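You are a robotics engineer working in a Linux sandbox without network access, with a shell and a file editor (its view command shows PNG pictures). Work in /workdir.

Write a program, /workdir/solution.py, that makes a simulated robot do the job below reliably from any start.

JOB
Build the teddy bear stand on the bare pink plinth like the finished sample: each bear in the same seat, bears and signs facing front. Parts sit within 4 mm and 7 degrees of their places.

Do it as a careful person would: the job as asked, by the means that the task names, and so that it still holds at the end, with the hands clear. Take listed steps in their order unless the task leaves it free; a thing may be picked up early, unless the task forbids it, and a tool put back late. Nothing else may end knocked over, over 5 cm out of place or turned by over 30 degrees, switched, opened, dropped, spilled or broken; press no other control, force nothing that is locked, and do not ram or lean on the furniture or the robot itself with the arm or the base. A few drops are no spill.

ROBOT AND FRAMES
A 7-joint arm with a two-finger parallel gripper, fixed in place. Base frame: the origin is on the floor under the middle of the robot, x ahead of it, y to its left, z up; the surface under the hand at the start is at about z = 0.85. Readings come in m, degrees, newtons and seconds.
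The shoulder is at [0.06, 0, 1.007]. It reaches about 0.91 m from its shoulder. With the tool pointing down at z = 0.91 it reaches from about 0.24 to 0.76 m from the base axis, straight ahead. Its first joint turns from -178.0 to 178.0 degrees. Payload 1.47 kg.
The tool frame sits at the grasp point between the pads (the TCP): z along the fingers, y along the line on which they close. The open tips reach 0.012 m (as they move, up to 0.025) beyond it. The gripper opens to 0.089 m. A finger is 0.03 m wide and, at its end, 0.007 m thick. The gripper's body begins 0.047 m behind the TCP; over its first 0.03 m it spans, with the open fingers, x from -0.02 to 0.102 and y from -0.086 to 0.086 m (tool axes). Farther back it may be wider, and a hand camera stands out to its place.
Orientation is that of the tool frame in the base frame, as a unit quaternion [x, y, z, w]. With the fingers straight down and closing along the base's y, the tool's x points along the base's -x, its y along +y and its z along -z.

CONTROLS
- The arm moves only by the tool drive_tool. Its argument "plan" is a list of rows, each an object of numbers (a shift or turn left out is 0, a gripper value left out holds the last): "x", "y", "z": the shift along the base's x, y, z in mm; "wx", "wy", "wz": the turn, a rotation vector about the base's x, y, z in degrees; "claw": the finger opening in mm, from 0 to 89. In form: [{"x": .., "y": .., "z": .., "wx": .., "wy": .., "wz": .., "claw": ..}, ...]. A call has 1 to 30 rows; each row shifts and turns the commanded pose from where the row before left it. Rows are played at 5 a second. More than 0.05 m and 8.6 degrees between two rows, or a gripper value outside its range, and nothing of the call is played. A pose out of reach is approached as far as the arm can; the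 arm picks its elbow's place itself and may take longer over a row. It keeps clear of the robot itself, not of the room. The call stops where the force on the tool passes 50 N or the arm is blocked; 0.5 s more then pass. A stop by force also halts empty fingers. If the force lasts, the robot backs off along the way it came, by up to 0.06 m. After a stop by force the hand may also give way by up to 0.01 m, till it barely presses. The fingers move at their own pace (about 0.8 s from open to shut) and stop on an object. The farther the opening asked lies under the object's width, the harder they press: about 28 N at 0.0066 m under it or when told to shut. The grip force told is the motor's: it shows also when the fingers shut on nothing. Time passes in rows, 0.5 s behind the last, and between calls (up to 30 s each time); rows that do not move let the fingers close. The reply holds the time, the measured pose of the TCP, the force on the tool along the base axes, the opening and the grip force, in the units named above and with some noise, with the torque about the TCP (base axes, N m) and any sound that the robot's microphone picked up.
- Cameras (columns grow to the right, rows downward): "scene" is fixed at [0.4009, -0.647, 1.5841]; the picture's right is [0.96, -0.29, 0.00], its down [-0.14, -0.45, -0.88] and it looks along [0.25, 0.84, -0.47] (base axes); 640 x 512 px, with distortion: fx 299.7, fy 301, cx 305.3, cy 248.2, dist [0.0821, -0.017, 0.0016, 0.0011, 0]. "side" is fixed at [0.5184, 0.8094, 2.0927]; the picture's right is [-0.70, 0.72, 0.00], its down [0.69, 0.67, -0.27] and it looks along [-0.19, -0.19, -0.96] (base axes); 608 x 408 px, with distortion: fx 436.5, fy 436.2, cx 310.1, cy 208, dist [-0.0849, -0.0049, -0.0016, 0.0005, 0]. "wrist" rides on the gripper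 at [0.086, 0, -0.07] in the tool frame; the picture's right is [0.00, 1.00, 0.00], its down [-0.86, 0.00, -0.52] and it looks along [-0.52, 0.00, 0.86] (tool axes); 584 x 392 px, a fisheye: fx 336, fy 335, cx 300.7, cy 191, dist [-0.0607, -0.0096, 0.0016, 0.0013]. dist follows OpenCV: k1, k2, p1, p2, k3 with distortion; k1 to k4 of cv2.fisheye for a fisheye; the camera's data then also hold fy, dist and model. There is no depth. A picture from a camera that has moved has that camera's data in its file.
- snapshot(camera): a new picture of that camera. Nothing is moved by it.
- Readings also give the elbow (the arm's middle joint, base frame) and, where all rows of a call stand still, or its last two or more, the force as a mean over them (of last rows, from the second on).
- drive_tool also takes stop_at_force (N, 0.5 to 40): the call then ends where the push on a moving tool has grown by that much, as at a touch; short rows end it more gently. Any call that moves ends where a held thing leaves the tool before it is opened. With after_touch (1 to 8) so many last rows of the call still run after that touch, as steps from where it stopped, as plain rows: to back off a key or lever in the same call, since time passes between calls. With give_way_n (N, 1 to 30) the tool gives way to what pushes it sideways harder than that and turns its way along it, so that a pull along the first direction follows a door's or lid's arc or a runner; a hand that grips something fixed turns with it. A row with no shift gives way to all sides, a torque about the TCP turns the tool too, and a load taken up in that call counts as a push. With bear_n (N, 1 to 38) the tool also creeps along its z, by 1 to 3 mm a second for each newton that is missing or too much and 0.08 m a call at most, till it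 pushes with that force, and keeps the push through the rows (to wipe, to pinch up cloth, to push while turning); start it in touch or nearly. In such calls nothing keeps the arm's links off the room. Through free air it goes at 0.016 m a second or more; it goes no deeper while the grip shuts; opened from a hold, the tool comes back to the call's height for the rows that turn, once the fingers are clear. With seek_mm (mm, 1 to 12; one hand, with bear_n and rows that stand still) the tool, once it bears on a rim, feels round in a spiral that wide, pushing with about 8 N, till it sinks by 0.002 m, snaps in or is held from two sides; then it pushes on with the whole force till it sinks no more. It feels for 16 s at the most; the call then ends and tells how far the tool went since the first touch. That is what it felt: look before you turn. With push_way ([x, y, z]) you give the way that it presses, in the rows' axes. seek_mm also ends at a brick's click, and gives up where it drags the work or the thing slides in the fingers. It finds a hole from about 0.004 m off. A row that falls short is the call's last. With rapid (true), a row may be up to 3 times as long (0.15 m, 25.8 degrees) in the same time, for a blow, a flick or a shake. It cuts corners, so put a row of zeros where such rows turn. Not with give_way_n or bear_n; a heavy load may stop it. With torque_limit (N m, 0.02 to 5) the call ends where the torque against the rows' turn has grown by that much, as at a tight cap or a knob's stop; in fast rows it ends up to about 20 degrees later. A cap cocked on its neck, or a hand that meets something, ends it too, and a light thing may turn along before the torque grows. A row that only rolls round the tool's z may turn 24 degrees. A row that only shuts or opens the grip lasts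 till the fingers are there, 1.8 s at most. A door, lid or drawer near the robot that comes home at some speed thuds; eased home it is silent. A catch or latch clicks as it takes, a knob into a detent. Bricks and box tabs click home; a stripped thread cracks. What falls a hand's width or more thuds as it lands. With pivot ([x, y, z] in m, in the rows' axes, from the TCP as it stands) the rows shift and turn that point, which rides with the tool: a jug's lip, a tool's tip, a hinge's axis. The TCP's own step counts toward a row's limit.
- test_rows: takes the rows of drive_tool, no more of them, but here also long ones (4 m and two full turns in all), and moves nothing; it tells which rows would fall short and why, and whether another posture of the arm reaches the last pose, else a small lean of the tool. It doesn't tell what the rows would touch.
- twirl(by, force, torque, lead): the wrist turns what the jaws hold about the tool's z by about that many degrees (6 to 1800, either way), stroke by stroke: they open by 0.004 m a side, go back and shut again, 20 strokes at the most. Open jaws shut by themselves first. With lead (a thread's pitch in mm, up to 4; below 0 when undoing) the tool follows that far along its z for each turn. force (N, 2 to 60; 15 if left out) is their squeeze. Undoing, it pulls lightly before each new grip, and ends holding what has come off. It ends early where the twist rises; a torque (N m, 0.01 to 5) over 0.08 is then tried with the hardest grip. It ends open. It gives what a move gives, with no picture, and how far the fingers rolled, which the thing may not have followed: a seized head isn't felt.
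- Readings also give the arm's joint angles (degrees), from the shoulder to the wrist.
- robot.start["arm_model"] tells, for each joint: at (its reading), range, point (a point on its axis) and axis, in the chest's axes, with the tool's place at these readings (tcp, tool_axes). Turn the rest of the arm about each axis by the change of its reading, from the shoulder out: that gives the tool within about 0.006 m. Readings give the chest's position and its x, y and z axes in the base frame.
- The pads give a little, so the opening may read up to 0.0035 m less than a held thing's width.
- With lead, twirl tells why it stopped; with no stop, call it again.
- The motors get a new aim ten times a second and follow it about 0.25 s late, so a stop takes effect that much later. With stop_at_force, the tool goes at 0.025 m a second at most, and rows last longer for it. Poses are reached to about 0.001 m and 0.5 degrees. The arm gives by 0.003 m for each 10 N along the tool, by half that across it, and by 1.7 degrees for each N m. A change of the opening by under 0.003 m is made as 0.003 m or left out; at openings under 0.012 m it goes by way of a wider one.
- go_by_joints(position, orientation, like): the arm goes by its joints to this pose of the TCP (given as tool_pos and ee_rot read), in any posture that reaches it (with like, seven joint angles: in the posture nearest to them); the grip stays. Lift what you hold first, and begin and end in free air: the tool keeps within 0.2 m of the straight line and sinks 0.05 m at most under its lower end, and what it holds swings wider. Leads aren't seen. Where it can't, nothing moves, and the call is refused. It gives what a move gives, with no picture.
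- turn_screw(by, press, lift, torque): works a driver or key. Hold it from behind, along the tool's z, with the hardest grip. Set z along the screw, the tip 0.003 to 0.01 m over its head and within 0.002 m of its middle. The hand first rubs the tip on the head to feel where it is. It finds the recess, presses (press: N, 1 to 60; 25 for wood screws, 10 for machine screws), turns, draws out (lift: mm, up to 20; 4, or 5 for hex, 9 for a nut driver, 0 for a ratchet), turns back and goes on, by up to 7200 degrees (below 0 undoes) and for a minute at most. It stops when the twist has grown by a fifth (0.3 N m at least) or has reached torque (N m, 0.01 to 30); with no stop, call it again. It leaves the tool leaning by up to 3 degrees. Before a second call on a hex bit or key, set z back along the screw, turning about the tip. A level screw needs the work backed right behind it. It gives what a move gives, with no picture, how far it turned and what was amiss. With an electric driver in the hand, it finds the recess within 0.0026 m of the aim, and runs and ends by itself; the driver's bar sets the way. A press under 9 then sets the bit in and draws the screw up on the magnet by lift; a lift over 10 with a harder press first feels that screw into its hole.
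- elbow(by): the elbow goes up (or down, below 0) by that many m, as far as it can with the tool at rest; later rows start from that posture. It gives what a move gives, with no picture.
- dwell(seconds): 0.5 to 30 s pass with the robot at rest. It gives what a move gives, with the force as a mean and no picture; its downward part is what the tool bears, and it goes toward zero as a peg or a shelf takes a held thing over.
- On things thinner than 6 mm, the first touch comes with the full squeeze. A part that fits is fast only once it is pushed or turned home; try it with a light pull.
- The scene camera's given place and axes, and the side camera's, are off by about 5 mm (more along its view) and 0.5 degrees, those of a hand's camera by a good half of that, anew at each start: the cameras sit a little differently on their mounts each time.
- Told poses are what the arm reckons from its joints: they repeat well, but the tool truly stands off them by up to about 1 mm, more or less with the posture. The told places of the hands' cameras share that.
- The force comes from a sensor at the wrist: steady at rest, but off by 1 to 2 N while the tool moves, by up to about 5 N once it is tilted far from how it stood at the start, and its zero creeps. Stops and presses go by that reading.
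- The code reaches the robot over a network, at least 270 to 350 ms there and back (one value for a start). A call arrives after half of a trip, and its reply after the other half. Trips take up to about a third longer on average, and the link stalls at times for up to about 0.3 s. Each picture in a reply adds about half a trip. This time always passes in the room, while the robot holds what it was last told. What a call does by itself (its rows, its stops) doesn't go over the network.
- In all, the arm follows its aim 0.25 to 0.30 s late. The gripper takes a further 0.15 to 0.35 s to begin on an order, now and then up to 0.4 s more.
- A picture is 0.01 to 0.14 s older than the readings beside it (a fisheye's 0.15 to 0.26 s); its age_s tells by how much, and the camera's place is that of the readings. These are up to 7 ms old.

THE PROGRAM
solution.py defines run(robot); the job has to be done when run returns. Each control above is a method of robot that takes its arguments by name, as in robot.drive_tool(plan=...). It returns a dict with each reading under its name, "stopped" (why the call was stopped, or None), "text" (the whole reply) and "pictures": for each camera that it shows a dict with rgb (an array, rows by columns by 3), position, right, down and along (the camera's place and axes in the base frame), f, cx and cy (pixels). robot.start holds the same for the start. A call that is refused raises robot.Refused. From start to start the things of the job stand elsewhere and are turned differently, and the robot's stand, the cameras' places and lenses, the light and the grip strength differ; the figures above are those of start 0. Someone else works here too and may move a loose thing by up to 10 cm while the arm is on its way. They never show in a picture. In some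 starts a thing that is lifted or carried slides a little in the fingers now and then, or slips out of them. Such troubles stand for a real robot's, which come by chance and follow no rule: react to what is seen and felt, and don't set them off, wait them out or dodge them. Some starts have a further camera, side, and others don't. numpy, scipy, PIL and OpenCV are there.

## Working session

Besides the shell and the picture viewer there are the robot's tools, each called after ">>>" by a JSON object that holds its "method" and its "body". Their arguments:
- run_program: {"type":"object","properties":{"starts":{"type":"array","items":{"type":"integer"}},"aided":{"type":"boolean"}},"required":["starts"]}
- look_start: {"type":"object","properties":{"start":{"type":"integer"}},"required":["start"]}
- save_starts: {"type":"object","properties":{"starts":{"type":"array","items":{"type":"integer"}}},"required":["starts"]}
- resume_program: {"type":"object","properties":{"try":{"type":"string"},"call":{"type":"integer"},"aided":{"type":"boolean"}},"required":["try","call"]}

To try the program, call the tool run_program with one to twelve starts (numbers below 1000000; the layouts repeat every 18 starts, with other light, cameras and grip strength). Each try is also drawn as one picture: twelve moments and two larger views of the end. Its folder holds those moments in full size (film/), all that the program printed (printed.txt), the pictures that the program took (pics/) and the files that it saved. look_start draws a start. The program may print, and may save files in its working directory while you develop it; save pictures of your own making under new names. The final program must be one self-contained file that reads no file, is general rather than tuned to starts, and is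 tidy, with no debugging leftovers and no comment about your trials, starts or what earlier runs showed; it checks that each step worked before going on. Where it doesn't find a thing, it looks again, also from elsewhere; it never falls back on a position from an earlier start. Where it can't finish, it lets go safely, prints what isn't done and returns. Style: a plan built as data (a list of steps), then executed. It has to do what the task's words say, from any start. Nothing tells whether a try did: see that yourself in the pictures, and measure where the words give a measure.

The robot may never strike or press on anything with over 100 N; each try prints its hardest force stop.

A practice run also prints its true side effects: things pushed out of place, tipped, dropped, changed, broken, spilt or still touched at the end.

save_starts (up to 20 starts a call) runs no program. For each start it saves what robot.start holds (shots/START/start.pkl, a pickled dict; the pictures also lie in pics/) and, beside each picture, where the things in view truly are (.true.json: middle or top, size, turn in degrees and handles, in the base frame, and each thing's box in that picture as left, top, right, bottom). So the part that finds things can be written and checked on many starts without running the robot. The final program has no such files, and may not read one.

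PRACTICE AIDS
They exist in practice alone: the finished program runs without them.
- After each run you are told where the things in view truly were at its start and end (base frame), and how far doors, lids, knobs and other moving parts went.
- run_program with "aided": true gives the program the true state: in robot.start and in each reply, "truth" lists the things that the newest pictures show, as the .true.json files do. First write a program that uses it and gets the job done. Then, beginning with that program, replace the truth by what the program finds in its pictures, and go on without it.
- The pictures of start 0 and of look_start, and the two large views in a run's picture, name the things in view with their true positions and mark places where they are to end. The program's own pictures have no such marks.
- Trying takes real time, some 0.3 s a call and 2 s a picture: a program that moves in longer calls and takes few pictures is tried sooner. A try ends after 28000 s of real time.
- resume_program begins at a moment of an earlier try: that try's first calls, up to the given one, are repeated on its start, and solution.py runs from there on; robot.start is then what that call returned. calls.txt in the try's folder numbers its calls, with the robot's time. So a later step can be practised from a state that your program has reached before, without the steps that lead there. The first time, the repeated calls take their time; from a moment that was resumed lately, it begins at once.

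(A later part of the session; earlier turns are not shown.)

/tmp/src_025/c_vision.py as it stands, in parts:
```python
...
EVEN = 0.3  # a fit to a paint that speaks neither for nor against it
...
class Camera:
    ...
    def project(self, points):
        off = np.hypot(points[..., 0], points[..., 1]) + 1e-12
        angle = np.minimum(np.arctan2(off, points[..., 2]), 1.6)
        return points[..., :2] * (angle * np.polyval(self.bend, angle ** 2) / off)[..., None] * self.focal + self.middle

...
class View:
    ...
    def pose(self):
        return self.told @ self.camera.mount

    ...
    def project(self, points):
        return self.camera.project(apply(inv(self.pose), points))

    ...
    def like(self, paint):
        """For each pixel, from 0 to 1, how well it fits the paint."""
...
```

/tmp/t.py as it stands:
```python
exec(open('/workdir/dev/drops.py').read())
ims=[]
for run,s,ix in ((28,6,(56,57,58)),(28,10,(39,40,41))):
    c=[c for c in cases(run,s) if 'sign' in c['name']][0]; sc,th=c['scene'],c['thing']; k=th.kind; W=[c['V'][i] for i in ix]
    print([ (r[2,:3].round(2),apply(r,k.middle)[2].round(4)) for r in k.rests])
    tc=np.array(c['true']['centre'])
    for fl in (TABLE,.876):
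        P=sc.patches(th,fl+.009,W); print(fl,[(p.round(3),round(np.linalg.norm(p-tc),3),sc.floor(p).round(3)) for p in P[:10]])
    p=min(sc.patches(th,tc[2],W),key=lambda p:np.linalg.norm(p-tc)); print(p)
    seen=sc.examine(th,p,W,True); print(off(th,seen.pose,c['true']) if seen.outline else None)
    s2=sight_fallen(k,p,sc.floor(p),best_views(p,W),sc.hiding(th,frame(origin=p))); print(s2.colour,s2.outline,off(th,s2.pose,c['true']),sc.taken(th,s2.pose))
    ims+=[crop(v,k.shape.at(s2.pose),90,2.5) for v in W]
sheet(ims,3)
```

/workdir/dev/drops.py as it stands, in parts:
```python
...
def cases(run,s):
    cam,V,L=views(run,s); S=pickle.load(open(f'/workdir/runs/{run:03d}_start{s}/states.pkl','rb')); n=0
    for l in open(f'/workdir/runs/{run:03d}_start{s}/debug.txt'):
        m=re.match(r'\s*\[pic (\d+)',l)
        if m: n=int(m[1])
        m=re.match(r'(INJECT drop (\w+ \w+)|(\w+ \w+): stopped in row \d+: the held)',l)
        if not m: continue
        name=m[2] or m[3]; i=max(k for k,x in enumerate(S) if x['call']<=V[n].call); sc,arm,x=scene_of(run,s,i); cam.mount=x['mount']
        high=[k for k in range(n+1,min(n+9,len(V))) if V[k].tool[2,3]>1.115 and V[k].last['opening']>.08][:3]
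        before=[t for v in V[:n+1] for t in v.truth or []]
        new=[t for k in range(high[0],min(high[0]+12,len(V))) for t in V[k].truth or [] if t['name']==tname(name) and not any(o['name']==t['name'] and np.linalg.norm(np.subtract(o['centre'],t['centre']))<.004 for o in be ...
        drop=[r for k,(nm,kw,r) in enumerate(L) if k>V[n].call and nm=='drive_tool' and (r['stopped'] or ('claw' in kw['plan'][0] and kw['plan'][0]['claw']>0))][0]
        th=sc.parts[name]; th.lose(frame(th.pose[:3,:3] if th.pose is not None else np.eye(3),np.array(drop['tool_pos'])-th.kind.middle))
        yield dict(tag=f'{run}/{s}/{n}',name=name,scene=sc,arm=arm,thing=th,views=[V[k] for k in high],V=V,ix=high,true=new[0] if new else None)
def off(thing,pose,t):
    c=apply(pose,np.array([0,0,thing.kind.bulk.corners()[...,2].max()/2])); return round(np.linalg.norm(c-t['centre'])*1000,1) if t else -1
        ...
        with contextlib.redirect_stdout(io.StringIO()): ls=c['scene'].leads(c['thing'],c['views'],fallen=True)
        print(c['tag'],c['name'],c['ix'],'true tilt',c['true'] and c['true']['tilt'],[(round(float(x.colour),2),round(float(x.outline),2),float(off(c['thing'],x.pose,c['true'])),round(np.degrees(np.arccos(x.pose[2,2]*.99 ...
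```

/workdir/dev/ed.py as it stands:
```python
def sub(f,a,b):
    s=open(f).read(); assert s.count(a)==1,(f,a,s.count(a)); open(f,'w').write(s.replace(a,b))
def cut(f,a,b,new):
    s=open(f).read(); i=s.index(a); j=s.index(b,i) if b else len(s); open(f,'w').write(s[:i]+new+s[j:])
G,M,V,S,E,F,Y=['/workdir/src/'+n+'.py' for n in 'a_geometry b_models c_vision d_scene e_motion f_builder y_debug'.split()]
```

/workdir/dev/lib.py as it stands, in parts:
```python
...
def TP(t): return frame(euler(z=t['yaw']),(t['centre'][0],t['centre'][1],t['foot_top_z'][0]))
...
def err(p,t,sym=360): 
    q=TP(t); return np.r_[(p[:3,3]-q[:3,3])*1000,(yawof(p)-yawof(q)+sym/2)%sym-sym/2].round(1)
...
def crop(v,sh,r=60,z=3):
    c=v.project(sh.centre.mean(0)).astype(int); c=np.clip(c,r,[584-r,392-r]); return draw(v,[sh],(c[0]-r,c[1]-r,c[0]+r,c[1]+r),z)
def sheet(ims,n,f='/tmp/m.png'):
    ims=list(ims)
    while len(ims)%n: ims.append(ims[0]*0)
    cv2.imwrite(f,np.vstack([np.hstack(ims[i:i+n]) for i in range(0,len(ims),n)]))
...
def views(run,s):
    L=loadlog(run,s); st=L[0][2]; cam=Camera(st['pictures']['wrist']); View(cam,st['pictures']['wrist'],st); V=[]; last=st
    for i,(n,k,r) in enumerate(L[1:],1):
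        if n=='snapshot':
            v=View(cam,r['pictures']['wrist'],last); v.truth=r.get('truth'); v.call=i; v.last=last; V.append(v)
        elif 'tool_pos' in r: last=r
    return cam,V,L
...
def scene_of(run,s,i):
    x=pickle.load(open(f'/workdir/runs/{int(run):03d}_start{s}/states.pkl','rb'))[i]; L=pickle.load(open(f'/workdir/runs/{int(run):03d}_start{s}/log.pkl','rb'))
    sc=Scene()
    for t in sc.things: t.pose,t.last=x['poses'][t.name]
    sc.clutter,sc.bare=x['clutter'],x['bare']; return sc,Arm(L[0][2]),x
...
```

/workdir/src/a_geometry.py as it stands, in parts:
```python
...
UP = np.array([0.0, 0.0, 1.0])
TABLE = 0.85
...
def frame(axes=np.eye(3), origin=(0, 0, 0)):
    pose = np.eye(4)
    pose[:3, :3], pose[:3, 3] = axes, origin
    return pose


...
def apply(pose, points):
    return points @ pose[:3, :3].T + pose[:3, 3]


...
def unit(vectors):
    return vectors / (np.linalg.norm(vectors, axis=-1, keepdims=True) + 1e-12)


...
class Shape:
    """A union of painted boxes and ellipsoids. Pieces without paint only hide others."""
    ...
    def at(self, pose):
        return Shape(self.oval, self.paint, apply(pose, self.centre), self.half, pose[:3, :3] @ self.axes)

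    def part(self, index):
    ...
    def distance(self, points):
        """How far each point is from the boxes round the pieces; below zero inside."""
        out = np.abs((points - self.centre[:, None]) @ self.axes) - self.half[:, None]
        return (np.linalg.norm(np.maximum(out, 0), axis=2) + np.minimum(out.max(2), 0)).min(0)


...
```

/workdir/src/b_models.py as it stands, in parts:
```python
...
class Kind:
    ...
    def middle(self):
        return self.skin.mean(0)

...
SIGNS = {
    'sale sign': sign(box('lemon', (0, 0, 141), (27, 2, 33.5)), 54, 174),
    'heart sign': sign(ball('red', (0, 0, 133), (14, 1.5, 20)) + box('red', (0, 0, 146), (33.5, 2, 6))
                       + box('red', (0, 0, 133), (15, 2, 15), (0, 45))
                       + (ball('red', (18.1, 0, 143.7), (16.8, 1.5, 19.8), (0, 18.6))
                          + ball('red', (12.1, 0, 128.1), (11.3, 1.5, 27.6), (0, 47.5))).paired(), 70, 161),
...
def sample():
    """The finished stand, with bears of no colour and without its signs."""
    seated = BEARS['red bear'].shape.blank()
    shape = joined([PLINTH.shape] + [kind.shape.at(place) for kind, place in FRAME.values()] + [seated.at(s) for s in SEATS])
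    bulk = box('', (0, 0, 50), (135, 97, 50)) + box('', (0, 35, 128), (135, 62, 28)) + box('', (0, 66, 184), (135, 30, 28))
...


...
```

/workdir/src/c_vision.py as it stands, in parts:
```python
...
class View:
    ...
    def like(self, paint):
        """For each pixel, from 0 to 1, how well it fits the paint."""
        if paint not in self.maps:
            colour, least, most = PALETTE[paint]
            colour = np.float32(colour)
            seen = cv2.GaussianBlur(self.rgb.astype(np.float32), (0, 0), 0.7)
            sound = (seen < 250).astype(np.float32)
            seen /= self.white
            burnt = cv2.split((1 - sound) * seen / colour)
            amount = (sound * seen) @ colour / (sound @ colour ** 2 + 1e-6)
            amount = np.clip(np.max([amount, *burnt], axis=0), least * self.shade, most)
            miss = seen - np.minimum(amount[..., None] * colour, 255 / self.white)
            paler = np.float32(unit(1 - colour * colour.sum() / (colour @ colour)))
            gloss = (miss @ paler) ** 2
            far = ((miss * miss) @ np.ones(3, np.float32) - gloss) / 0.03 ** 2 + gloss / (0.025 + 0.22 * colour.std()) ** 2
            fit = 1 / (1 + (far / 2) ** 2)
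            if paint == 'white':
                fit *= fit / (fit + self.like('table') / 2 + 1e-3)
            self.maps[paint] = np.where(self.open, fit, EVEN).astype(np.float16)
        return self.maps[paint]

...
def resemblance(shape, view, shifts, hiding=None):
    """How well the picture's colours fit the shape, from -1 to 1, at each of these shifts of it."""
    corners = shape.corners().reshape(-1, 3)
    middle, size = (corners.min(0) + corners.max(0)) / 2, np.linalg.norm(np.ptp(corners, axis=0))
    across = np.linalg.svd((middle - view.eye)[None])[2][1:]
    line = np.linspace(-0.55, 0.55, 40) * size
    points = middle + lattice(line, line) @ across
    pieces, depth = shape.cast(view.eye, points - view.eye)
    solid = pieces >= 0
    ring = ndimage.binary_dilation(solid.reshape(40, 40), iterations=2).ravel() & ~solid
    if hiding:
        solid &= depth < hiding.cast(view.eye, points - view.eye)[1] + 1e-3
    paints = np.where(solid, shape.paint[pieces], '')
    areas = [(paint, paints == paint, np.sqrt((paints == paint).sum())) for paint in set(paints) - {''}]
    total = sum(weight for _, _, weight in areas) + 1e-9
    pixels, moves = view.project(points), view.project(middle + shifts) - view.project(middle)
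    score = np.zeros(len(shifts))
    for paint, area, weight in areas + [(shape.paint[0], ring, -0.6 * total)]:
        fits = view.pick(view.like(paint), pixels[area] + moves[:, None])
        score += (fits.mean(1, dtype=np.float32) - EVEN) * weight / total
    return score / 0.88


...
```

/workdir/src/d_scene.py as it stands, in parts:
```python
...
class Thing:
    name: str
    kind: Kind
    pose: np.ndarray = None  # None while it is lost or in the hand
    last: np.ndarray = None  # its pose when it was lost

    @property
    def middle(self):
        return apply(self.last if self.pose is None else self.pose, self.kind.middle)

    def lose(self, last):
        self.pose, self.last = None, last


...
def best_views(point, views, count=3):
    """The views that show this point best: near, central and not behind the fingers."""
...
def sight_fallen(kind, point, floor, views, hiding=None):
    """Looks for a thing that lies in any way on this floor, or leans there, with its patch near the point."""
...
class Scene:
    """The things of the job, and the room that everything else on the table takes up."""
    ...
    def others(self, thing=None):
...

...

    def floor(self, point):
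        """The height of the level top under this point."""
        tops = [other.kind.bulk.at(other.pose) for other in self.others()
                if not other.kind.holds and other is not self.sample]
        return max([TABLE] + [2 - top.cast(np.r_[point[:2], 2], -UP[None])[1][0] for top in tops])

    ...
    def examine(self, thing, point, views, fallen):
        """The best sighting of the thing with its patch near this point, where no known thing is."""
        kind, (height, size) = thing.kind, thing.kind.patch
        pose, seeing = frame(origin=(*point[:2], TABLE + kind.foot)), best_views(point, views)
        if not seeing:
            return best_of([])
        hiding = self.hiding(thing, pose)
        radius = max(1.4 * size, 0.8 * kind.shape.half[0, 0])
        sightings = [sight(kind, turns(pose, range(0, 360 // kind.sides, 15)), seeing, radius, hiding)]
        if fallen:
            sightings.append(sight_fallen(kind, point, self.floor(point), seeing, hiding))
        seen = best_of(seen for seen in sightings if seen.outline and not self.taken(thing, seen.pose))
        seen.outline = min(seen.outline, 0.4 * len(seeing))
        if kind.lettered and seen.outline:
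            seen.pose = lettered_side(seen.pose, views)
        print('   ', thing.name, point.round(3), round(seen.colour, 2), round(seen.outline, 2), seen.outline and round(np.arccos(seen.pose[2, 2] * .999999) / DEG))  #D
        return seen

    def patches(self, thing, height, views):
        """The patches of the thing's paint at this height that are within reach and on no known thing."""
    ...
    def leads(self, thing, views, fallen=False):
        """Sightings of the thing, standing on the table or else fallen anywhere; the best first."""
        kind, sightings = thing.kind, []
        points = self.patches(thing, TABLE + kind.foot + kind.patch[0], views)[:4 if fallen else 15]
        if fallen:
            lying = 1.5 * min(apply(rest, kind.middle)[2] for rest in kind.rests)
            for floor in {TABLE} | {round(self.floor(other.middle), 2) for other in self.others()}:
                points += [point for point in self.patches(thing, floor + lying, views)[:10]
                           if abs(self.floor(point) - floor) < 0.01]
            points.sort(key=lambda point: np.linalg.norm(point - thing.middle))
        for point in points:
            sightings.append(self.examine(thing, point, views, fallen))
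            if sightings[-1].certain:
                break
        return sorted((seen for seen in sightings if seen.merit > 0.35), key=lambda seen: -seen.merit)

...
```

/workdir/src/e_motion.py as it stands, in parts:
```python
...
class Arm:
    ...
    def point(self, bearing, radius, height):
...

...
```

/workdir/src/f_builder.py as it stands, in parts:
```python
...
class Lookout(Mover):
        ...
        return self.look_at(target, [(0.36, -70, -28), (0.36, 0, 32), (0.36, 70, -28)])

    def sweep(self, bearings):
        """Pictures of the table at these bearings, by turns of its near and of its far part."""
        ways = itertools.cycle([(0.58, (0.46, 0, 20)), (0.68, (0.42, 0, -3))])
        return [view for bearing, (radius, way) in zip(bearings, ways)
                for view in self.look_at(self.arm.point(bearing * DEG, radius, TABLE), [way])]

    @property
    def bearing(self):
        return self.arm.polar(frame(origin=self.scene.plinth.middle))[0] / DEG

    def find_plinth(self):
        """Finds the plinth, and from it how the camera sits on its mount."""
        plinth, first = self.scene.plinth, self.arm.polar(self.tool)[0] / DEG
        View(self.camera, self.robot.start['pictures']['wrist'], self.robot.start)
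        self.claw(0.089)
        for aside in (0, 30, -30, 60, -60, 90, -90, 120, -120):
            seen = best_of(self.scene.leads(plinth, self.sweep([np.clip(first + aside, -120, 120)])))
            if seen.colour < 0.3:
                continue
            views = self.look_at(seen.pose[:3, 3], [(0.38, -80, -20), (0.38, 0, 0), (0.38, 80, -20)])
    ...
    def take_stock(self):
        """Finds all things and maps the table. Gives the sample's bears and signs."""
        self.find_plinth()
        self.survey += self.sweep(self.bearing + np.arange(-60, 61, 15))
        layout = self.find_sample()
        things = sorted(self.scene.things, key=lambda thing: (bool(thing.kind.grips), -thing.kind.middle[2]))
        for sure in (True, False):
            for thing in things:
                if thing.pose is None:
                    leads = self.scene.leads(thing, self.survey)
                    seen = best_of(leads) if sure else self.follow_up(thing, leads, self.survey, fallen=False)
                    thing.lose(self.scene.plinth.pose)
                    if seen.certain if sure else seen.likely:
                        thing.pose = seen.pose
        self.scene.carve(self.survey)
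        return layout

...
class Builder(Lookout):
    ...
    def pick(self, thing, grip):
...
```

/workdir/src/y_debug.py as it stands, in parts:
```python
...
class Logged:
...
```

View /tmp/m.png

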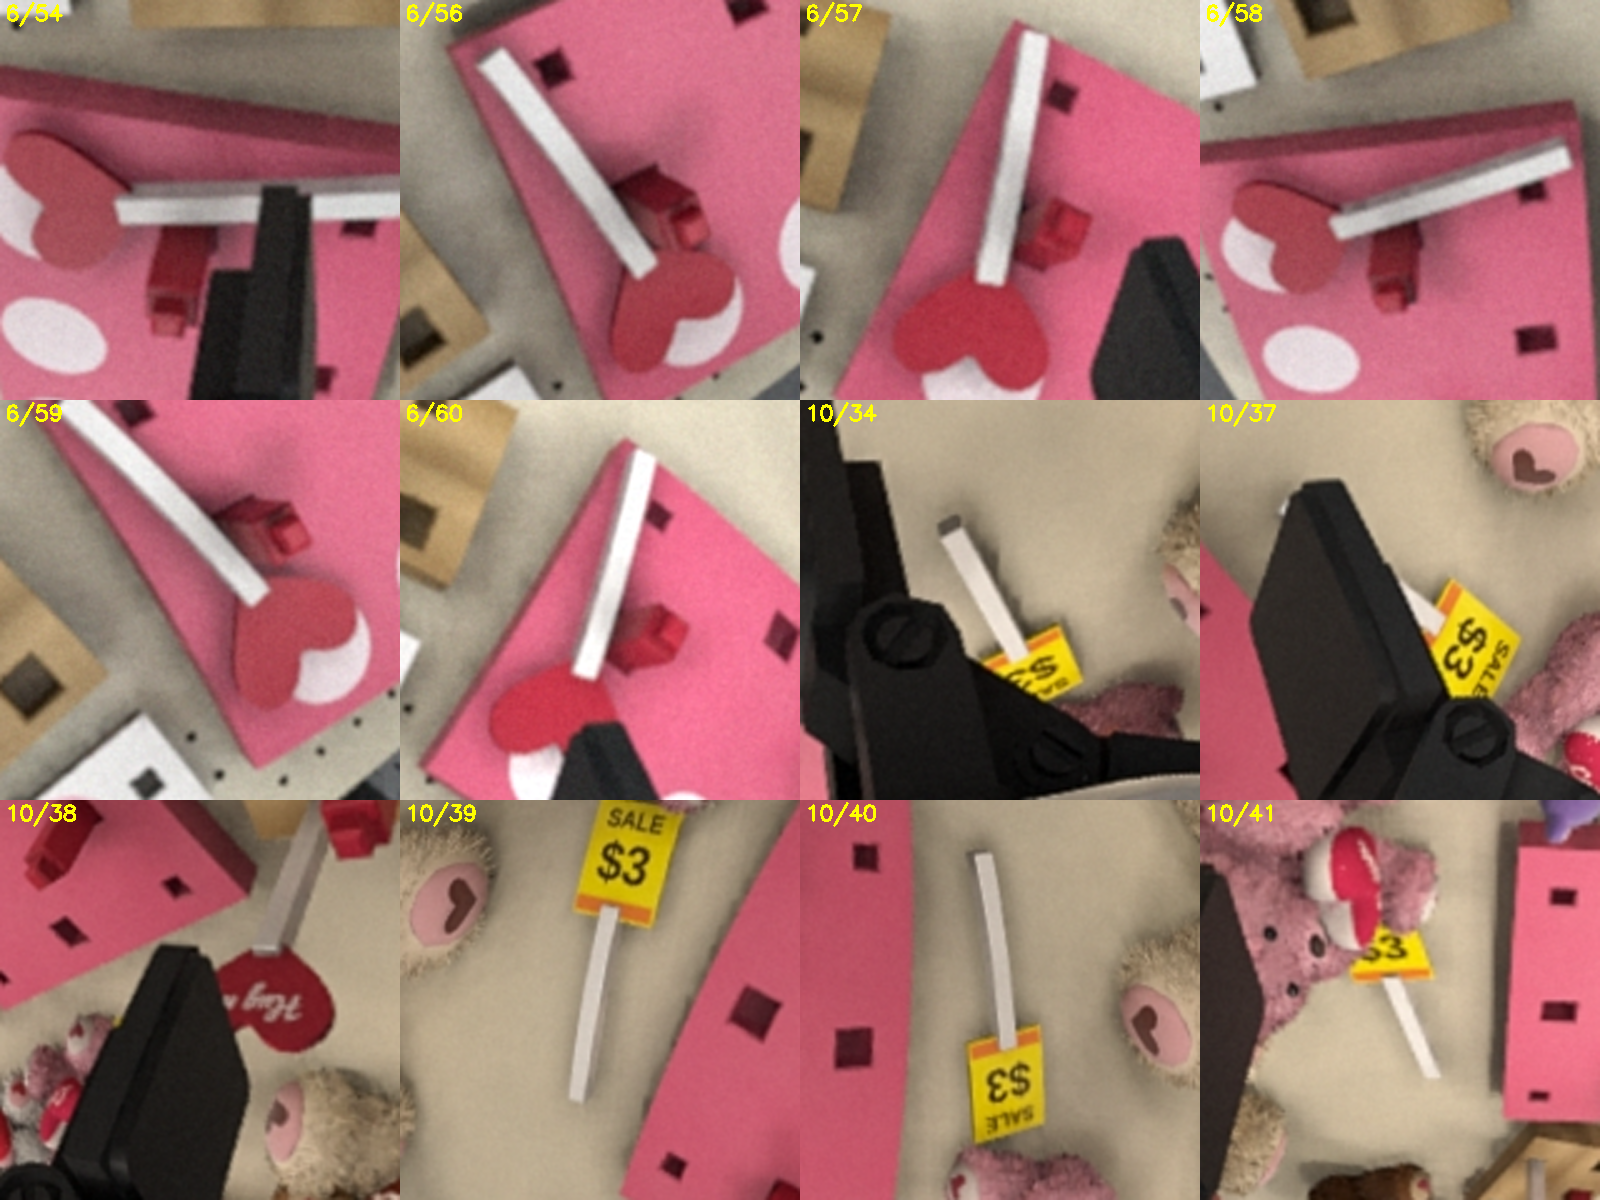

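```bash
cd /workdir && sed -i 's/sc.floor(p).round(3)/round(sc.floor(p),3)/' /tmp/t.py && python /tmp/t.py | sed 's/np.float64//g;s/array//g'
```

```text
[(([0., 1., 0.]), (0.0057)), (([-0., -1.,  0.]), (0.0061)), (([0.98, 0.  , 0.19]), (0.027)), (([-0.98,  0.  ,  0.19]), (0.0271))]
0.85 [(([-0.142,  0.834,  0.859]), (0.64), 0.85), (([0.494, 0.238, 0.859]), (0.248), 0.85), (([0.682, 0.402, 0.859]), (0.317), 0.85), (([0.246, 0.518, 0.859]), (0.143), 0.85), (([0.366, 0.738, 0.859]), (0.288), 0.85), (([0.506, 0.73 , 0.859]), (0.311), 0.85), (([0.306, 0.786, 0.859]), (0.342), 0.85), (([0.314, 0.75 , 0.859]), (0.305), 0.85)]
0.876 [(([0.318, 0.418, 0.885]), (0.062), (0.876)), (([0.49 , 0.282, 0.885]), (0.207), (0.876)), (([0.202, 0.55 , 0.885]), (0.195), 0.85), (([0.474, 0.406, 0.885]), (0.113), (0.875)), (([0.654, 0.406, 0.885]), (0.288), 0.85), (([0.358, 0.71 , 0.885]), (0.259), 0.85), (([-0.098,  0.874,  0.885]), (0.631), 0.85), (([0.418, 0.486, 0.885]), (0.059), (0.875)), (([0.166, 0.686, 0.885]), (0.311), 0.85), (([0.306, 0.734, 0.885]), (0.29), 0.85)]
[0.418 0.486 0.882]
    heart sign [0.418 0.486 0.882] 0.29 0.26 92
53.1
0.28612869608325875 0.26573542 53.2 False
[(([0., 1., 0.]), (0.0059)), (([-0., -1.,  0.]), (0.0059)), (([0.98, 0.  , 0.19]), (0.0269)), (([-0.98,  0.  ,  0.19]), (0.0269))]
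0.85 [(([0.442, 0.466, 0.859]), (0.054), 0.85)]
0.876 [(([0.446, 0.45 , 0.885]), (0.073), 0.85)]
[0.442 0.466 0.856]
    sale sign [0.442 0.466 0.856] 0.32 0.51 88
17.2
0.318506082951576 0.50609833 17.2 False
```

View /tmp/m.png

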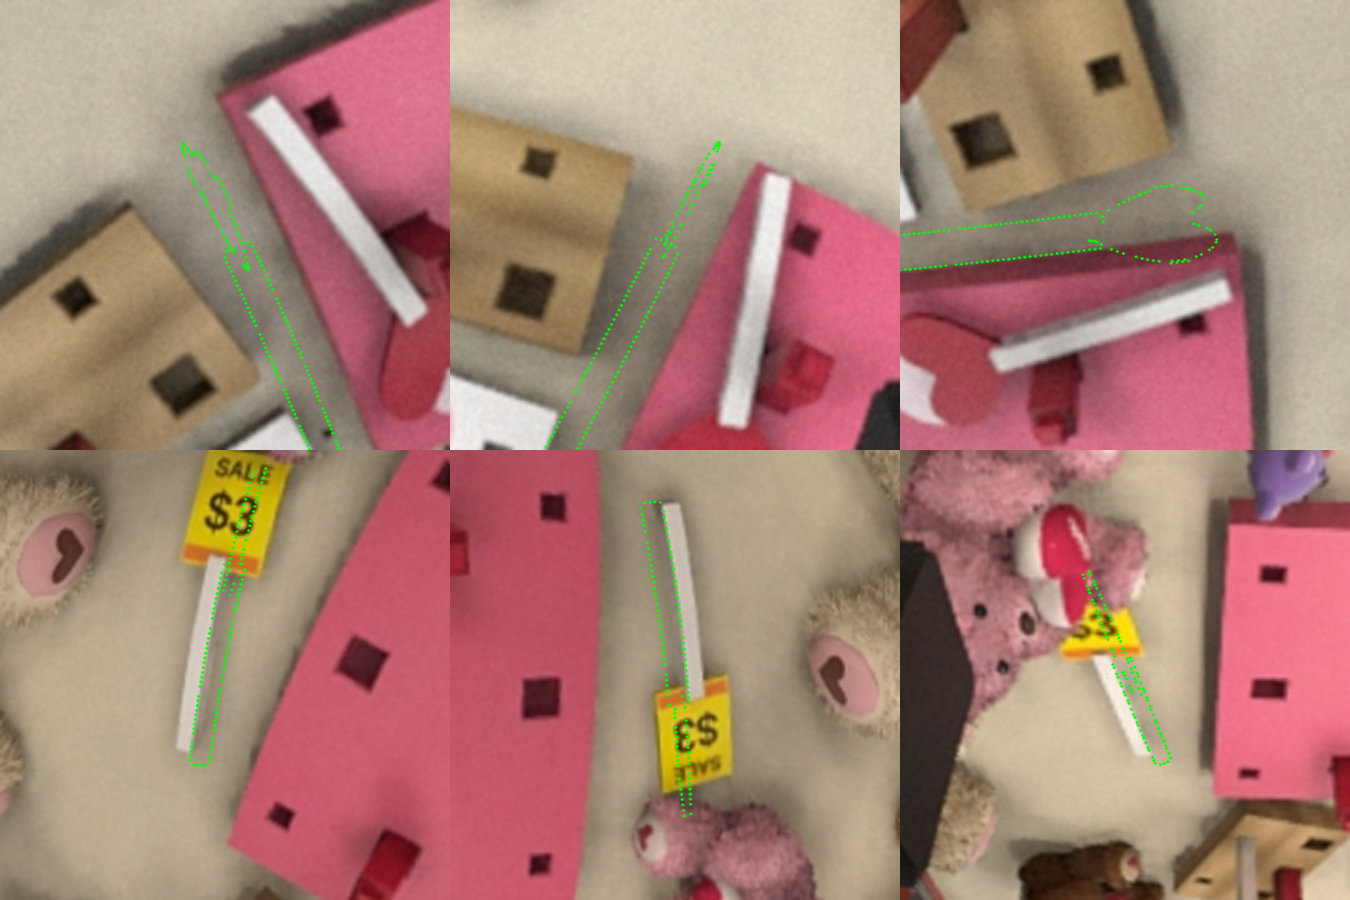

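```bash
cd /workdir && cat > /tmp/t.py <<'E'
exec(open('/workdir/dev/drops.py').read())
def tone(v,P):
    px=v.project(P); ok=v.pick(v.open,px)
    return (np.median(v.pick(v.rgb,px[ok]),0)/v.white).round(2) if ok.any() else None, v.pick(v.like('stick'),px).mean().round(2), v.pick(v.like('white'),px).mean().round(2), v.pick(v.like('table'),px).mean().round(2)
for run,s,ix,a,b in ((28,6,(56,57,58,59),(.37,.451),(.318,.418)),(28,10,(39,40,41),(.399,.498),(.442,.466))):
    cam,V,L=views(run,s); cam.mount=scene_of(run,s,1)[2]['mount']; z=.888 if s==6 else .862
    d=unit(np.subtract(a,b))
    for i in ix: print(s,i,'lying',*tone(V[i],np.array([np.r_[a+d*t,z] for t in np.linspace(0,.06,10)])))
for s in (4,6,9,10,13,14):
    cam,V,L=views(28,s); sc,arm,x=scene_of(28,s,0); cam.mount=x['mount']
    for n in SIGNS:
        th=sc.parts[n]
        if th.pose is None: continue
        P=apply(th.pose,np.array([[0,0,h] for h in np.linspace(.03,.09,10)]))
        for v in best_views(P[5],V[:22],2): print(s,n,*tone(v,P))
E
python /tmp/t.py; cat dev/t10.py | head -30
```

```text
6 56 lying [0.95 0.54 0.73] 0.1 0.26 0.02
6 57 lying [0.82 0.41 0.58] 0.11 0.2 0.03
6 58 lying [0.93 0.52 0.7 ] 0.09 0.21 0.02
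6 59 lying [0.97 0.55 0.68] 0.07 0.32 0.04
10 39 lying [1.17 1.22 1.35] 0.06 0.94 0.02
10 40 lying [1.09 1.13 1.24] 0.1 0.96 0.03
10 41 lying [1.28 1.34 1.48] 0.04 0.93 0.01
4 sale sign [1.01 1.   1.07] 0.95 0.33 0.37
4 sale sign [1.05 1.03 1.1 ] 0.99 0.14 0.46
4 heart sign [0.68 0.64 0.67] 0.91 0.08 0.84
4 heart sign [1.02 1.   1.08] 0.9 0.41 0.29
6 sale sign [0.9  0.87 0.91] 0.93 0.05 0.78
6 sale sign [1.03 1.03 1.1 ] 0.85 0.41 0.31
6 heart sign [0.72 0.69 0.73] 0.99 0.19 0.92
6 heart sign [1.07 1.06 1.14] 0.91 0.31 0.31
9 sale sign [0.98 0.95 1.  ] 0.93 0.11 0.65
9 sale sign [0.76 0.77 0.81] 0.97 0.37 0.78
9 heart sign [0.68 0.65 0.67] 0.88 0.1 0.89
9 heart sign [1.04 1.02 1.08] 0.98 0.21 0.41
10 sale sign [0.68 0.61 0.63] 0.48 0.03 0.48
10 sale sign [1.   1.   1.06] 0.91 0.35 0.39
10 heart sign [0.73 0.66 0.67] 0.33 0.02 0.44
10 heart sign [1.01 0.99 1.07] 0.94 0.38 0.23
13 sale sign [0.98 0.96 0.99] 0.68 0.03 0.61
13 sale sign [1.05 1.05 1.14] 0.61 0.57 0.18
13 heart sign [0.51 0.51 0.54] 0.57 0.11 0.5
13 heart sign [1.07 1.07 1.15] 0.82 0.44 0.21
14 sale sign [0.92 0.89 0.9 ] 0.48 0.02 0.53
14 sale sign [1.03 1.03 1.11] 0.82 0.45 0.32
14 heart sign [0.76 0.72 0.74] 0.9 0.06 0.9
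14 heart sign [0.34 0.33 0.35] 0.11 0.0 0.0
exec(open('dev/lib.py').read())
import io,contextlib
NAMES=Logged.NAMES
for s in map(int,sys.argv[1:]):
    cam,V,T=load('007',s); t=[t for t in T if 'plinth' in t['name']][0]
    sc=Scene(); sc.plinth.pose,o=fit(PLINTH.shape,TP(t),best_views(np.array(t['centre']),V,4),reaches=(10,6,4,3,2,2),mount=True)
    ts=[t for t in T if 'sample' in t['name']]
    pts=[p for p in blobs('plinth',TABLE+SAMPLE.patch[0],SAMPLE.patch[1],V)[:3] if np.linalg.norm(p-sc.plinth.middle)>.18]
    seen=sight(SAMPLE,turns(frame(origin=(*pts[0][:2],TABLE)),range(0,360,20)),best_views(pts[0],V),.15); sc.sample.pose=seen.pose
    out=[f'{s} sample {seen.colour:.2f}/{seen.outline:.2f}']; t0=time.time()
    for th in sc.things[2:]:
        with contextlib.redirect_stdout(io.StringIO()): ls=sc.leads(th,V)
        name=NAMES.get(th.name,'pocket bear' if 'bear' in th.name else th.name)
        def e(l):
            t=min((t for t in T if t['name']==name),key=lambda t:np.linalg.norm(TP(t)[:3,3]-l.pose[:3,3])); return err(l.pose,t,360/th.kind.sides if th.name!='holder' else 180)
        if not ls: out.append(f'{th.name} NONE'); continue
        bad=np.abs(e(ls[0])[:3]).max()>3.5 or abs(e(ls[0])[3])>6
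        if bad or not ls[0].certain: out.append(f'{th.name} '+' '.join(f'{l.colour:.2f}/{l.outline:.2f}'+('' if np.abs(e(l)[:3]).max()<3.5 and abs(e(l)[3])<6 else f'X{e(l)}' if l is ls[0] else 'x') for l in ls[:3]))
        elif len(ls)>1 and ls[1].merit>.6: out.append(f'({th.name} false {ls[1].colour:.2f}/{ls[1].outline:.2f})')
        if ls[0].likely: th.pose=ls[0].pose
    sc.carve(V)
    print(' | '.join(out),round(time.time()-t0),'s bare',len(sc.bare),flush=True)
```

```bash
cd /workdir && cat > dev/stock.py <<'E'
# stock.py run:start ... : the finding of the parts in the logged survey pictures
exec(open('/workdir/dev/lib.py').read())
import io
NAMES=Logged.NAMES
def one(a):
    run,s=map(int,a.split(':')); cam,V,L=views(run,s); old,arm,x=scene_of(run,s,0); cam.mount=x['mount']; V=[v for v in V if v.call<=x['call']][1:]
    T=[t for v in V for t in v.truth or []]; sc=Scene(); sc.plinth.pose,sc.sample.pose=old.plinth.pose,old.sample.pose; out=[a]; t0=time.time(); m=[]
    for th in sorted(sc.things[2:],key=lambda t:(bool(t.kind.grips),-t.kind.middle[2])):
        with contextlib.redirect_stdout(io.StringIO()): ls=sc.leads(th,V)
        name=NAMES.get(th.name,'pocket bear' if 'bear' in th.name else th.name)
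        def e(l):
            t=min((t for t in T if t['name']==name),key=lambda t:np.linalg.norm(TP(t)[:3,3]-l.pose[:3,3])); return err(l.pose,t,360/th.kind.sides if th.name!='holder' else 180)
        if not ls: out.append(f'{th.name} NONE'); continue
        bad=np.abs(e(ls[0])[:3]).max()>3.5 or abs(e(ls[0])[3])>6; m.append(ls[0].merit)
        if bad or not ls[0].certain: out.append(f'{th.name} '+' '.join(f'{l.colour:.2f}/{l.outline:.2f}'+('' if np.abs(e(l)[:3]).max()<3.5 and abs(e(l)[3])<6 else f'X{e(l)}' if l is ls[0] else 'x') for l in ls[:2]))
        if ls[0].likely: th.pose=ls[0].pose
    return ' | '.join(out)+f' || {np.mean(m):.2f} {time.time()-t0:.0f}s'
if __name__=='__main__':
    import multiprocessing as mp
    A=sys.argv[1:] or [f'27:{s}' for s in (0,3,5,7,8,12)]+[f'28:{s}' for s in (4,6,9,10,13,14)]+[f'26:{s}' for s in (1,2,11,15,16)]
    for r in mp.Pool(2).imap(one,A): print(r,flush=True)
E
export OMP_NUM_THREADS=1 OPENBLAS_NUM_THREADS=1; time python dev/stock.py
```

```text
27:0 | red bear 0.37/0.60 | white bear 0.47/0.49 0.42/0.34x || 1.00 17s
27:3 | heart sign 0.29/0.40 | sale sign 0.31/0.64 | white bear 0.52/0.51 0.38/0.33x || 0.94 18s
27:5 | heart sign 0.26/0.59 0.26/0.59 | sale sign NONE | tall post 0.20/0.57 | red bear 0.32/0.56 | white bear 0.47/0.50 0.28/0.35x || 0.89 22s
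27:7 | heart sign 0.47/0.51 | red bear 0.32/0.61 || 0.97 19s
27:8 | white bear 0.51/0.49 0.23/0.40x || 1.03 12s
27:12 | red bear 0.31/0.56 | white bear 0.43/0.41 0.26/0.32x || 0.95 18s
28:4 | red bear 0.35/0.61 | white bear 0.45/0.52 0.28/0.41x || 0.99 18s
28:6 | red bear 0.36/0.56 | white bear 0.57/0.46 0.34/0.27x || 0.97 16s
28:9 | tall post 0.58/0.61X[  1.5   2.6  -0.2 -15. ] | red bear 0.33/0.57 | white bear 0.44/0.49 0.27/0.32x || 0.96 16s
28:10 | red bear 0.34/0.61 | white bear 0.45/0.51 0.33/0.29x || 1.00 19s
28:13 | red bear 0.31/0.53 | yellow bear 0.48/0.54 | white bear 0.44/0.49 0.34/0.27x || 0.91 20s
28:14 | red bear 0.26/0.55 | white bear 0.57/0.46 0.37/0.31x || 0.94 16s
26:1 || 1.01 11s
26:2 | heart sign 0.29/0.41 | sale sign 0.26/0.64 | tall post 0.35/0.51X[  0.6   1.2   0.  -21.5] 0.13/0.37x | white bear 0.47/0.51 0.40/0.24x || 0.91 18s
26:11 | heart sign 0.24/0.43 | sale sign 0.41/0.57 | tall post 0.34/0.57 0.43/0.29x | red bear 0.35/0.61X[4.  0.8 0.1 0.3] | white bear 0.54/0.46 0.36/0.29x || 0.92 23s
26:15 | heart sign 0.26/0.49 | tall post 0.34/0.53X[ -1.    1.8   0.  -16.6] 0.19/0.30x | red bear 0.36/0.60 | white bear 0.47/0.55 0.38/0.33x || 0.94 22s
26:16 | right post 0.25/0.66 0.58/0.39x | red bear 0.34/0.62 | white bear 0.50/0.45 0.23/0.29x || 0.95 17s
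real	3m5.988s
user	5m46.525s
sys	0m4.113s
```

```bash
cd /workdir && cat > /tmp/e.py <<'E'
exec(open('/workdir/dev/ed.py').read())
sub(V,'''            if paint == 'white':
                fit *= fit / (fit + self.like('table') / 2 + 1e-3)
''','''            if paint in ('white', 'stick'):
                fit *= fit / (fit + self.like('table') / 2 + 1e-3)
            if paint == 'stick':
                fit = np.maximum(fit, self.like('white'))
''')
sub(V,'''    solid = pieces >= 0
    ring = ndimage.binary_dilation(solid.reshape(40, 40), iterations=2).ravel() & ~solid
''','''    solid = pieces >= 0
    main = solid & np.isin(shape.paint[pieces], (shape.paint[0], ''))
    ring = ndimage.binary_dilation(main.reshape(40, 40), iterations=2).ravel() & ~solid
''')
sub(V,'''    for paint, area, weight in areas + [(shape.paint[0], ring, -0.6 * total)]:
        fits = view.pick(view.like(paint), pixels[area] + moves[:, None])
        score += (fits.mean(1, dtype=np.float32) - EVEN) * weight / total
''','''    for paint, area, weight in areas + [(shape.paint[0], ring, -0.6 * total)] * bool(ring.any()):
        fits = view.pick(view.like(paint), pixels[area] + moves[:, None])
        score += (fits.mean(1, dtype=np.float32) - EVEN) * weight / total
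''')
sub(S,'''    last: np.ndarray = None  # its pose when it was lost
''','''    last: np.ndarray = None  # its pose when it was lost
    met: bool = True  # whether it has ever been found; if not, it is part of the clutter
''')
sub(S,'''        seen.outline = min(seen.outline, 0.4 * len(seeing))
''','''        seen.outline = min(seen.outline, 0.4 * len(seeing))
        if seen.outline and thing.met and self.cluttered(apply(seen.pose, kind.patch[0] * UP)):
            seen.outline *= 0.5
''')
sub(S,'''    def floor(self, point):''','''    def cluttered(self, point):
        """Whether the point lies in or right under something that is no thing of the job."""
        near = self.clutter[np.linalg.norm(self.clutter[:, :2] - point[:2], axis=1) < 0.01, 2]
        return near.size > 0 and near.min() - 0.015 < point[2] < near.max() + 0.01

    def floor(self, point):''')
sub(S,'''        for point in points:
            sightings.append(self.examine(thing, point, views, fallen))
''','''        for point in sorted(points, key=lambda point: thing.met and self.cluttered(point)):
            if any(seen.good and kind.bulk.at(seen.pose).distance(point[None])[0] < 0.01 for seen in sightings):
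                continue
            sightings.append(self.examine(thing, point, views, fallen))
''')
sub(S,'''    @property
    def certain(self):''','''    @property
    def good(self):
        return self.likely and self.merit > 0.66

    @property
    def certain(self):''')
sub(F,'''                    if seen.certain if sure else seen.likely:
                        thing.pose = seen.pose
''','''                    thing.met = seen.certain if sure else seen.likely
                    if thing.met:
                        thing.pose = seen.pose
''')
E
python /tmp/e.py; export OMP_NUM_THREADS=1 OPENBLAS_NUM_THREADS=1
python - <<'E'
s=open('/workdir/dev/drops.py').read()
s=s.replace("yield dict(","if (run,s,name)==(28,10,'sale sign'): high=[39,40,41]\n        yield dict(")
s=s.replace("[(round(float(x.colour)","[(round(float(x.colour)").replace("ls[:4]","ls[:3]")
open('/workdir/dev/drops.py','w').write(s)
E
(python dev/drops.py 0 > /tmp/a.txt 2>&1 & python dev/drops.py 1 > /tmp/b.txt 2>&1; wait); cat /tmp/a.txt /tmp/b.txt; python dev/stock.py
```

```text
27/7/97 tall post [98, 99, 100] true tilt 67 [(0.38, 0.81, 1.6, 68)] 3 s
28/6/32 right post [35, 36, 37] true tilt 0 [(0.41, 0.4, 353.7, 106), (0.39, 0.4, 0.9, 2), (0.38, 0.4, 11.4, 107)] 10 s
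28/6/53 heart sign [56, 57, 58] true tilt 90 [(0.48, 0.66, 2.3, 90)] 2 s
28/6/131 pink bear [132, 133, 134] true tilt 100 [(0.39, 0.47, 255.2, 112), (0.51, 0.41, 1.8, 102), (0.5, 0.2, 173.1, 17)] 23 s
28/6/197 brown bear [200, 201, 202] true tilt 0 [(0.56, 0.7, 0.9, 0)] 4 s
28/10/33 sale sign [39, 40, 41] true tilt 90 [(0.46, 0.51, 10.3, 89), (0.47, 0.18, 253.9, 81)] 3 s
28/10/79 right post [82, 83, 84] true tilt 0 [(0.69, 0.4, 44.2, 77), (0.67, 0.4, 4.8, 72), (0.66, 0.4, 15.6, 74)] 7 s
28/14/29 right post [33, 34, 35] true tilt 90 [(0.34, 0.59, 1.7, 88), (0.25, 0.27, 327.0, 76)] 8 s
28/14/63 red bear [66, 67, 68] true tilt 80 [(0.43, 0.5, 3.3, 80)] 14 s
28/14/175 square step [179, 180, 181] true tilt 0 [(0.6, 0.99, 0.9, 1)] 2 s
28/4/79 pink bear [82, 83, 84] true tilt 97 [(0.52, 0.51, 2.2, 100), (0.3, 0.49, 152.2, 132), (0.41, 0.2, 90.0, 99)] 22 s
28/4/123 pink bear [124, 125, 126] true tilt 98 [(0.48, 0.52, 1.4, 98), (0.34, 0.52, 347.2, 22), (0.31, 0.41, 359.7, 111)] 32 s
28/4/183 pink bear [184, 185, 186] true tilt 97 [(0.59, 0.49, 2.4, 101), (0.47, 0.4, 312.3, 108), (0.39, 0.4, 314.6, 120)] 26 s
28/4/242 heart sign [245, 246, 247] true tilt 0 [(0.6, 0.34, 93.9, 119), (0.59, 0.24, 90.0, 110), (0.46, 0.29, 93.2, 115)] 24 s
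28/4/289 tall post [292, 293, 294] true tilt 0 [(0.52, 0.77, 1.5, 0)] 1 s
28/9/66 pink bear [69, 70, 71] true tilt 97 [(0.54, 0.54, 1.8, 97)] 4 s
28/9/135 tall post [138, 139, 140] true tilt 90 [(0.52, 0.82, 0.7, 90)] 1 s
28/9/170 square step [174, 175, 176] true tilt 0 [(0.4, 0.8, 2.1, 0)] 1 s
28/13/34 right post [37, 38, 39] true tilt 0 [] 6 s
28/13/113 sale sign [114, 115, 116] true tilt 0 [] 6 s
28/13/264 brown bear [267, 268, 269] true tilt 98 [(0.51, 0.43, 3.4, 104)] 10 s
27:0 | red bear 0.37/0.60 | white bear 0.47/0.49 0.42/0.34x || 1.00 17s
27:3 | heart sign 0.24/0.37 | sale sign 0.26/0.63 | white bear 0.52/0.51 0.39/0.33x || 0.94 18s
27:5 | heart sign 0.22/0.59 | sale sign NONE | tall post 0.20/0.57 | red bear 0.32/0.56 | white bear 0.47/0.50 0.27/0.35x || 0.89 22s
27:7 | heart sign 0.40/0.52 | red bear 0.32/0.61 || 0.96 18s
27:8 | white bear 0.51/0.49 0.23/0.40x || 1.02 13s
27:12 | red bear 0.31/0.56 | white bear 0.43/0.41 0.26/0.32x || 0.94 20s
28:4 | red bear 0.35/0.61 | white bear 0.45/0.52 0.28/0.41x || 0.98 19s
28:6 | red bear 0.36/0.56 | white bear 0.57/0.46 0.34/0.27x || 0.96 17s
28:9 | tall post 0.58/0.61X[  1.5   2.6  -0.2 -15. ] | red bear 0.33/0.57 | white bear 0.43/0.49 0.27/0.32x || 0.95 16s
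28:10 | red bear 0.34/0.61 | white bear 0.45/0.51 0.33/0.29x || 1.00 19s
28:13 | heart sign 0.36/0.59 | red bear 0.31/0.53 | yellow bear 0.48/0.54 | white bear 0.44/0.49 0.34/0.27x || 0.91 21s
28:14 | red bear 0.26/0.55 | white bear 0.57/0.46 0.37/0.31x || 0.94 16s
26:1 || 1.00 12s
26:2 | heart sign 0.25/0.41 | sale sign 0.21/0.63 | tall post 0.35/0.51X[  0.6   1.2   0.  -21.5] 0.13/0.37x | white bear 0.47/0.51 0.41/0.24x || 0.91 19s
26:11 | heart sign NONE | sale sign 0.35/0.57 | tall post 0.34/0.57 0.43/0.29x | red bear 0.35/0.61X[4.  0.8 0.1 0.3] | white bear 0.54/0.46 0.36/0.29x || 0.94 22s
26:15 | heart sign 0.21/0.50 | tall post 0.34/0.53X[ -1.    1.8   0.  -16.6] 0.19/0.30x | red bear 0.36/0.60 | white bear 0.47/0.55 0.39/0.33x || 0.93 20s
26:16 | heart sign 0.38/0.59 | right post 0.25/0.66 0.58/0.39x | red bear 0.34/0.62 | white bear 0.50/0.45 0.23/0.29x || 0.94 17s
```

```bash
cd /workdir && cat > /tmp/e.py <<'E'
exec(open('/workdir/dev/ed.py').read())
sub(V,'''            if paint in ('white', 'stick'):
                fit *= fit / (fit + self.like('table') / 2 + 1e-3)
            if paint == 'stick':
                fit = np.maximum(fit, self.like('white'))
''','''            if paint == 'white':
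                fit *= fit / (fit + self.like('table') / 2 + 1e-3)
''')
sub(G,'''        return Shape(self.oval, self.paint, apply(pose, self.centre), self.half, pose[:3, :3] @ self.axes)
''','''        """The shape at this pose. A stick shows its true white only where it lies and has the light on it."""
        paint = np.where(self.paint == 'stick', 'white', self.paint) if abs(pose[2, 2]) < 0.5 else self.paint
        return Shape(self.oval, paint, apply(pose, self.centre), self.half, pose[:3, :3] @ self.axes)
''')
sub(S,'''        pose, seeing = frame(origin=(*point[:2], TABLE + kind.foot)), best_views(point, views)
''','''        pose, seeing = frame(origin=(*point[:2], max(TABLE, point[2] - height))), best_views(point, views)
''')
sub(S,'''        if fallen:
            sightings.append(sight_fallen(''','''        if fallen and point[2] < self.floor(point) + 0.08:
            sightings.append(sight_fallen(''')
cut(S,'''            lying = 1.5 * min(''','''            points.sort(key''','''            lying = 1.5 * min(apply(rest, kind.middle)[2] for rest in kind.rests)
            for floor in {TABLE} | {round(self.floor(other.middle), 3) for other in self.others()}:
                standing = {kind.patch[0], kind.patch[0] - kind.sunk} if floor > TABLE else set()
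                points += [point for height in standing | {lying} for point in self.patches(thing, floor + height, views)[:10]
                           if abs(self.floor(point) - floor) < 0.01]
''')
E
python /tmp/e.py; export OMP_NUM_THREADS=1 OPENBLAS_NUM_THREADS=1
python - <<'E'
s=open('/workdir/dev/drops.py').read()
s=s.replace("        print(c['tag']","        for j,x in enumerate(ls[:3]):\n            if x.merit>.6 and off(c['thing'],x.pose,c['true'])>6: cv2.imwrite(f\"/tmp/f_{c['tag'].replace('/','_')}_{j}.png\",np.hstack([cv2.putText(crop(v,c['thing'].kind.shape.at(x.pose),60,2),c['tag']+' %.2f %.2f'%(x.colour,x.outline),(3,15),0,.5,(0,255,255),1) for v in c['views']]))\n        print(c['tag']")
open('/workdir/dev/drops.py','w').write(s)
E
rm -f /tmp/f_*; (python dev/drops.py 0 > /tmp/a.txt 2>&1 & python dev/drops.py 1 > /tmp/b.txt 2>&1; wait); cat /tmp/a.txt /tmp/b.txt; python -c "
exec(open('dev/lib.py').read())
sheet([cv2.imread(f) for f in sorted(glob.glob('/tmp/f_*'))][:12],2)"
```

```text
27/7/97 tall post [98, 99, 100] true tilt 67 [(0.38, 0.81, 1.6, 68)] 3 s
28/6/32 right post [35, 36, 37] true tilt 0 [(0.41, 0.4, 353.7, 106), (0.4, 0.4, 1.4, 1), (0.4, 0.4, 1.4, 1)] 20 s
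28/6/53 heart sign [56, 57, 58] true tilt 90 [(0.45, 0.65, 2.4, 91), (0.39, 0.4, 27.2, 75), (0.36, 0.39, 27.0, 76)] 12 s
28/6/131 pink bear [132, 133, 134] true tilt 100 [(0.39, 0.47, 255.2, 112), (0.51, 0.41, 1.8, 102), (0.5, 0.2, 173.1, 17)] 32 s
28/6/197 brown bear [200, 201, 202] true tilt 0 [(0.56, 0.7, 0.9, 0)] 4 s
28/10/33 sale sign [39, 40, 41] true tilt 90 [(0.41, 0.56, 4.4, 94)] 3 s
28/10/79 right post [82, 83, 84] true tilt 0 [(0.67, 0.4, 13.9, 107), (0.66, 0.4, 15.6, 74)] 11 s
28/14/29 right post [33, 34, 35] true tilt 90 [(0.34, 0.59, 1.7, 88), (0.25, 0.27, 327.0, 76)] 16 s
28/14/63 red bear [66, 67, 68] true tilt 80 [(0.43, 0.5, 3.3, 80)] 20 s
28/14/175 square step [179, 180, 181] true tilt 0 [(0.6, 0.99, 0.9, 1)] 2 s
28/4/79 pink bear [82, 83, 84] true tilt 97 [(0.52, 0.51, 2.2, 100), (0.3, 0.49, 152.2, 132), (0.41, 0.2, 90.0, 99)] 27 s
28/4/123 pink bear [124, 125, 126] true tilt 98 [(0.48, 0.52, 1.4, 98), (0.34, 0.52, 347.2, 22), (0.31, 0.41, 359.7, 111)] 39 s
28/4/183 pink bear [184, 185, 186] true tilt 97 [(0.59, 0.49, 2.4, 101), (0.47, 0.4, 312.3, 108), (0.39, 0.4, 314.6, 120)] 29 s
28/4/242 heart sign [245, 246, 247] true tilt 0 [(0.35, 0.54, 0.3, 0), (0.38, 0.4, 264.6, 97), (0.19, 0.45, 18.5, 0)] 26 s
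28/4/289 tall post [292, 293, 294] true tilt 0 [(0.52, 0.77, 1.5, 0)] 2 s
28/9/66 pink bear [69, 70, 71] true tilt 97 [(0.54, 0.54, 1.8, 97)] 4 s
28/9/135 tall post [138, 139, 140] true tilt 90 [(0.52, 0.82, 0.7, 90)] 2 s
28/9/170 square step [174, 175, 176] true tilt 0 [(0.4, 0.8, 2.1, 0)] 1 s
28/13/34 right post [37, 38, 39] true tilt 0 [(0.36, 0.4, 180.0, 0)] 11 s
28/13/113 sale sign [114, 115, 116] true tilt 0 [(0.15, 0.49, 0.4, 0), (0.16, 0.46, 2.8, 0), (0.16, 0.37, 15.2, 0)] 6 s
28/13/264 brown bear [267, 268, 269] true tilt 98 [(0.51, 0.43, 3.4, 104)] 12 s
```

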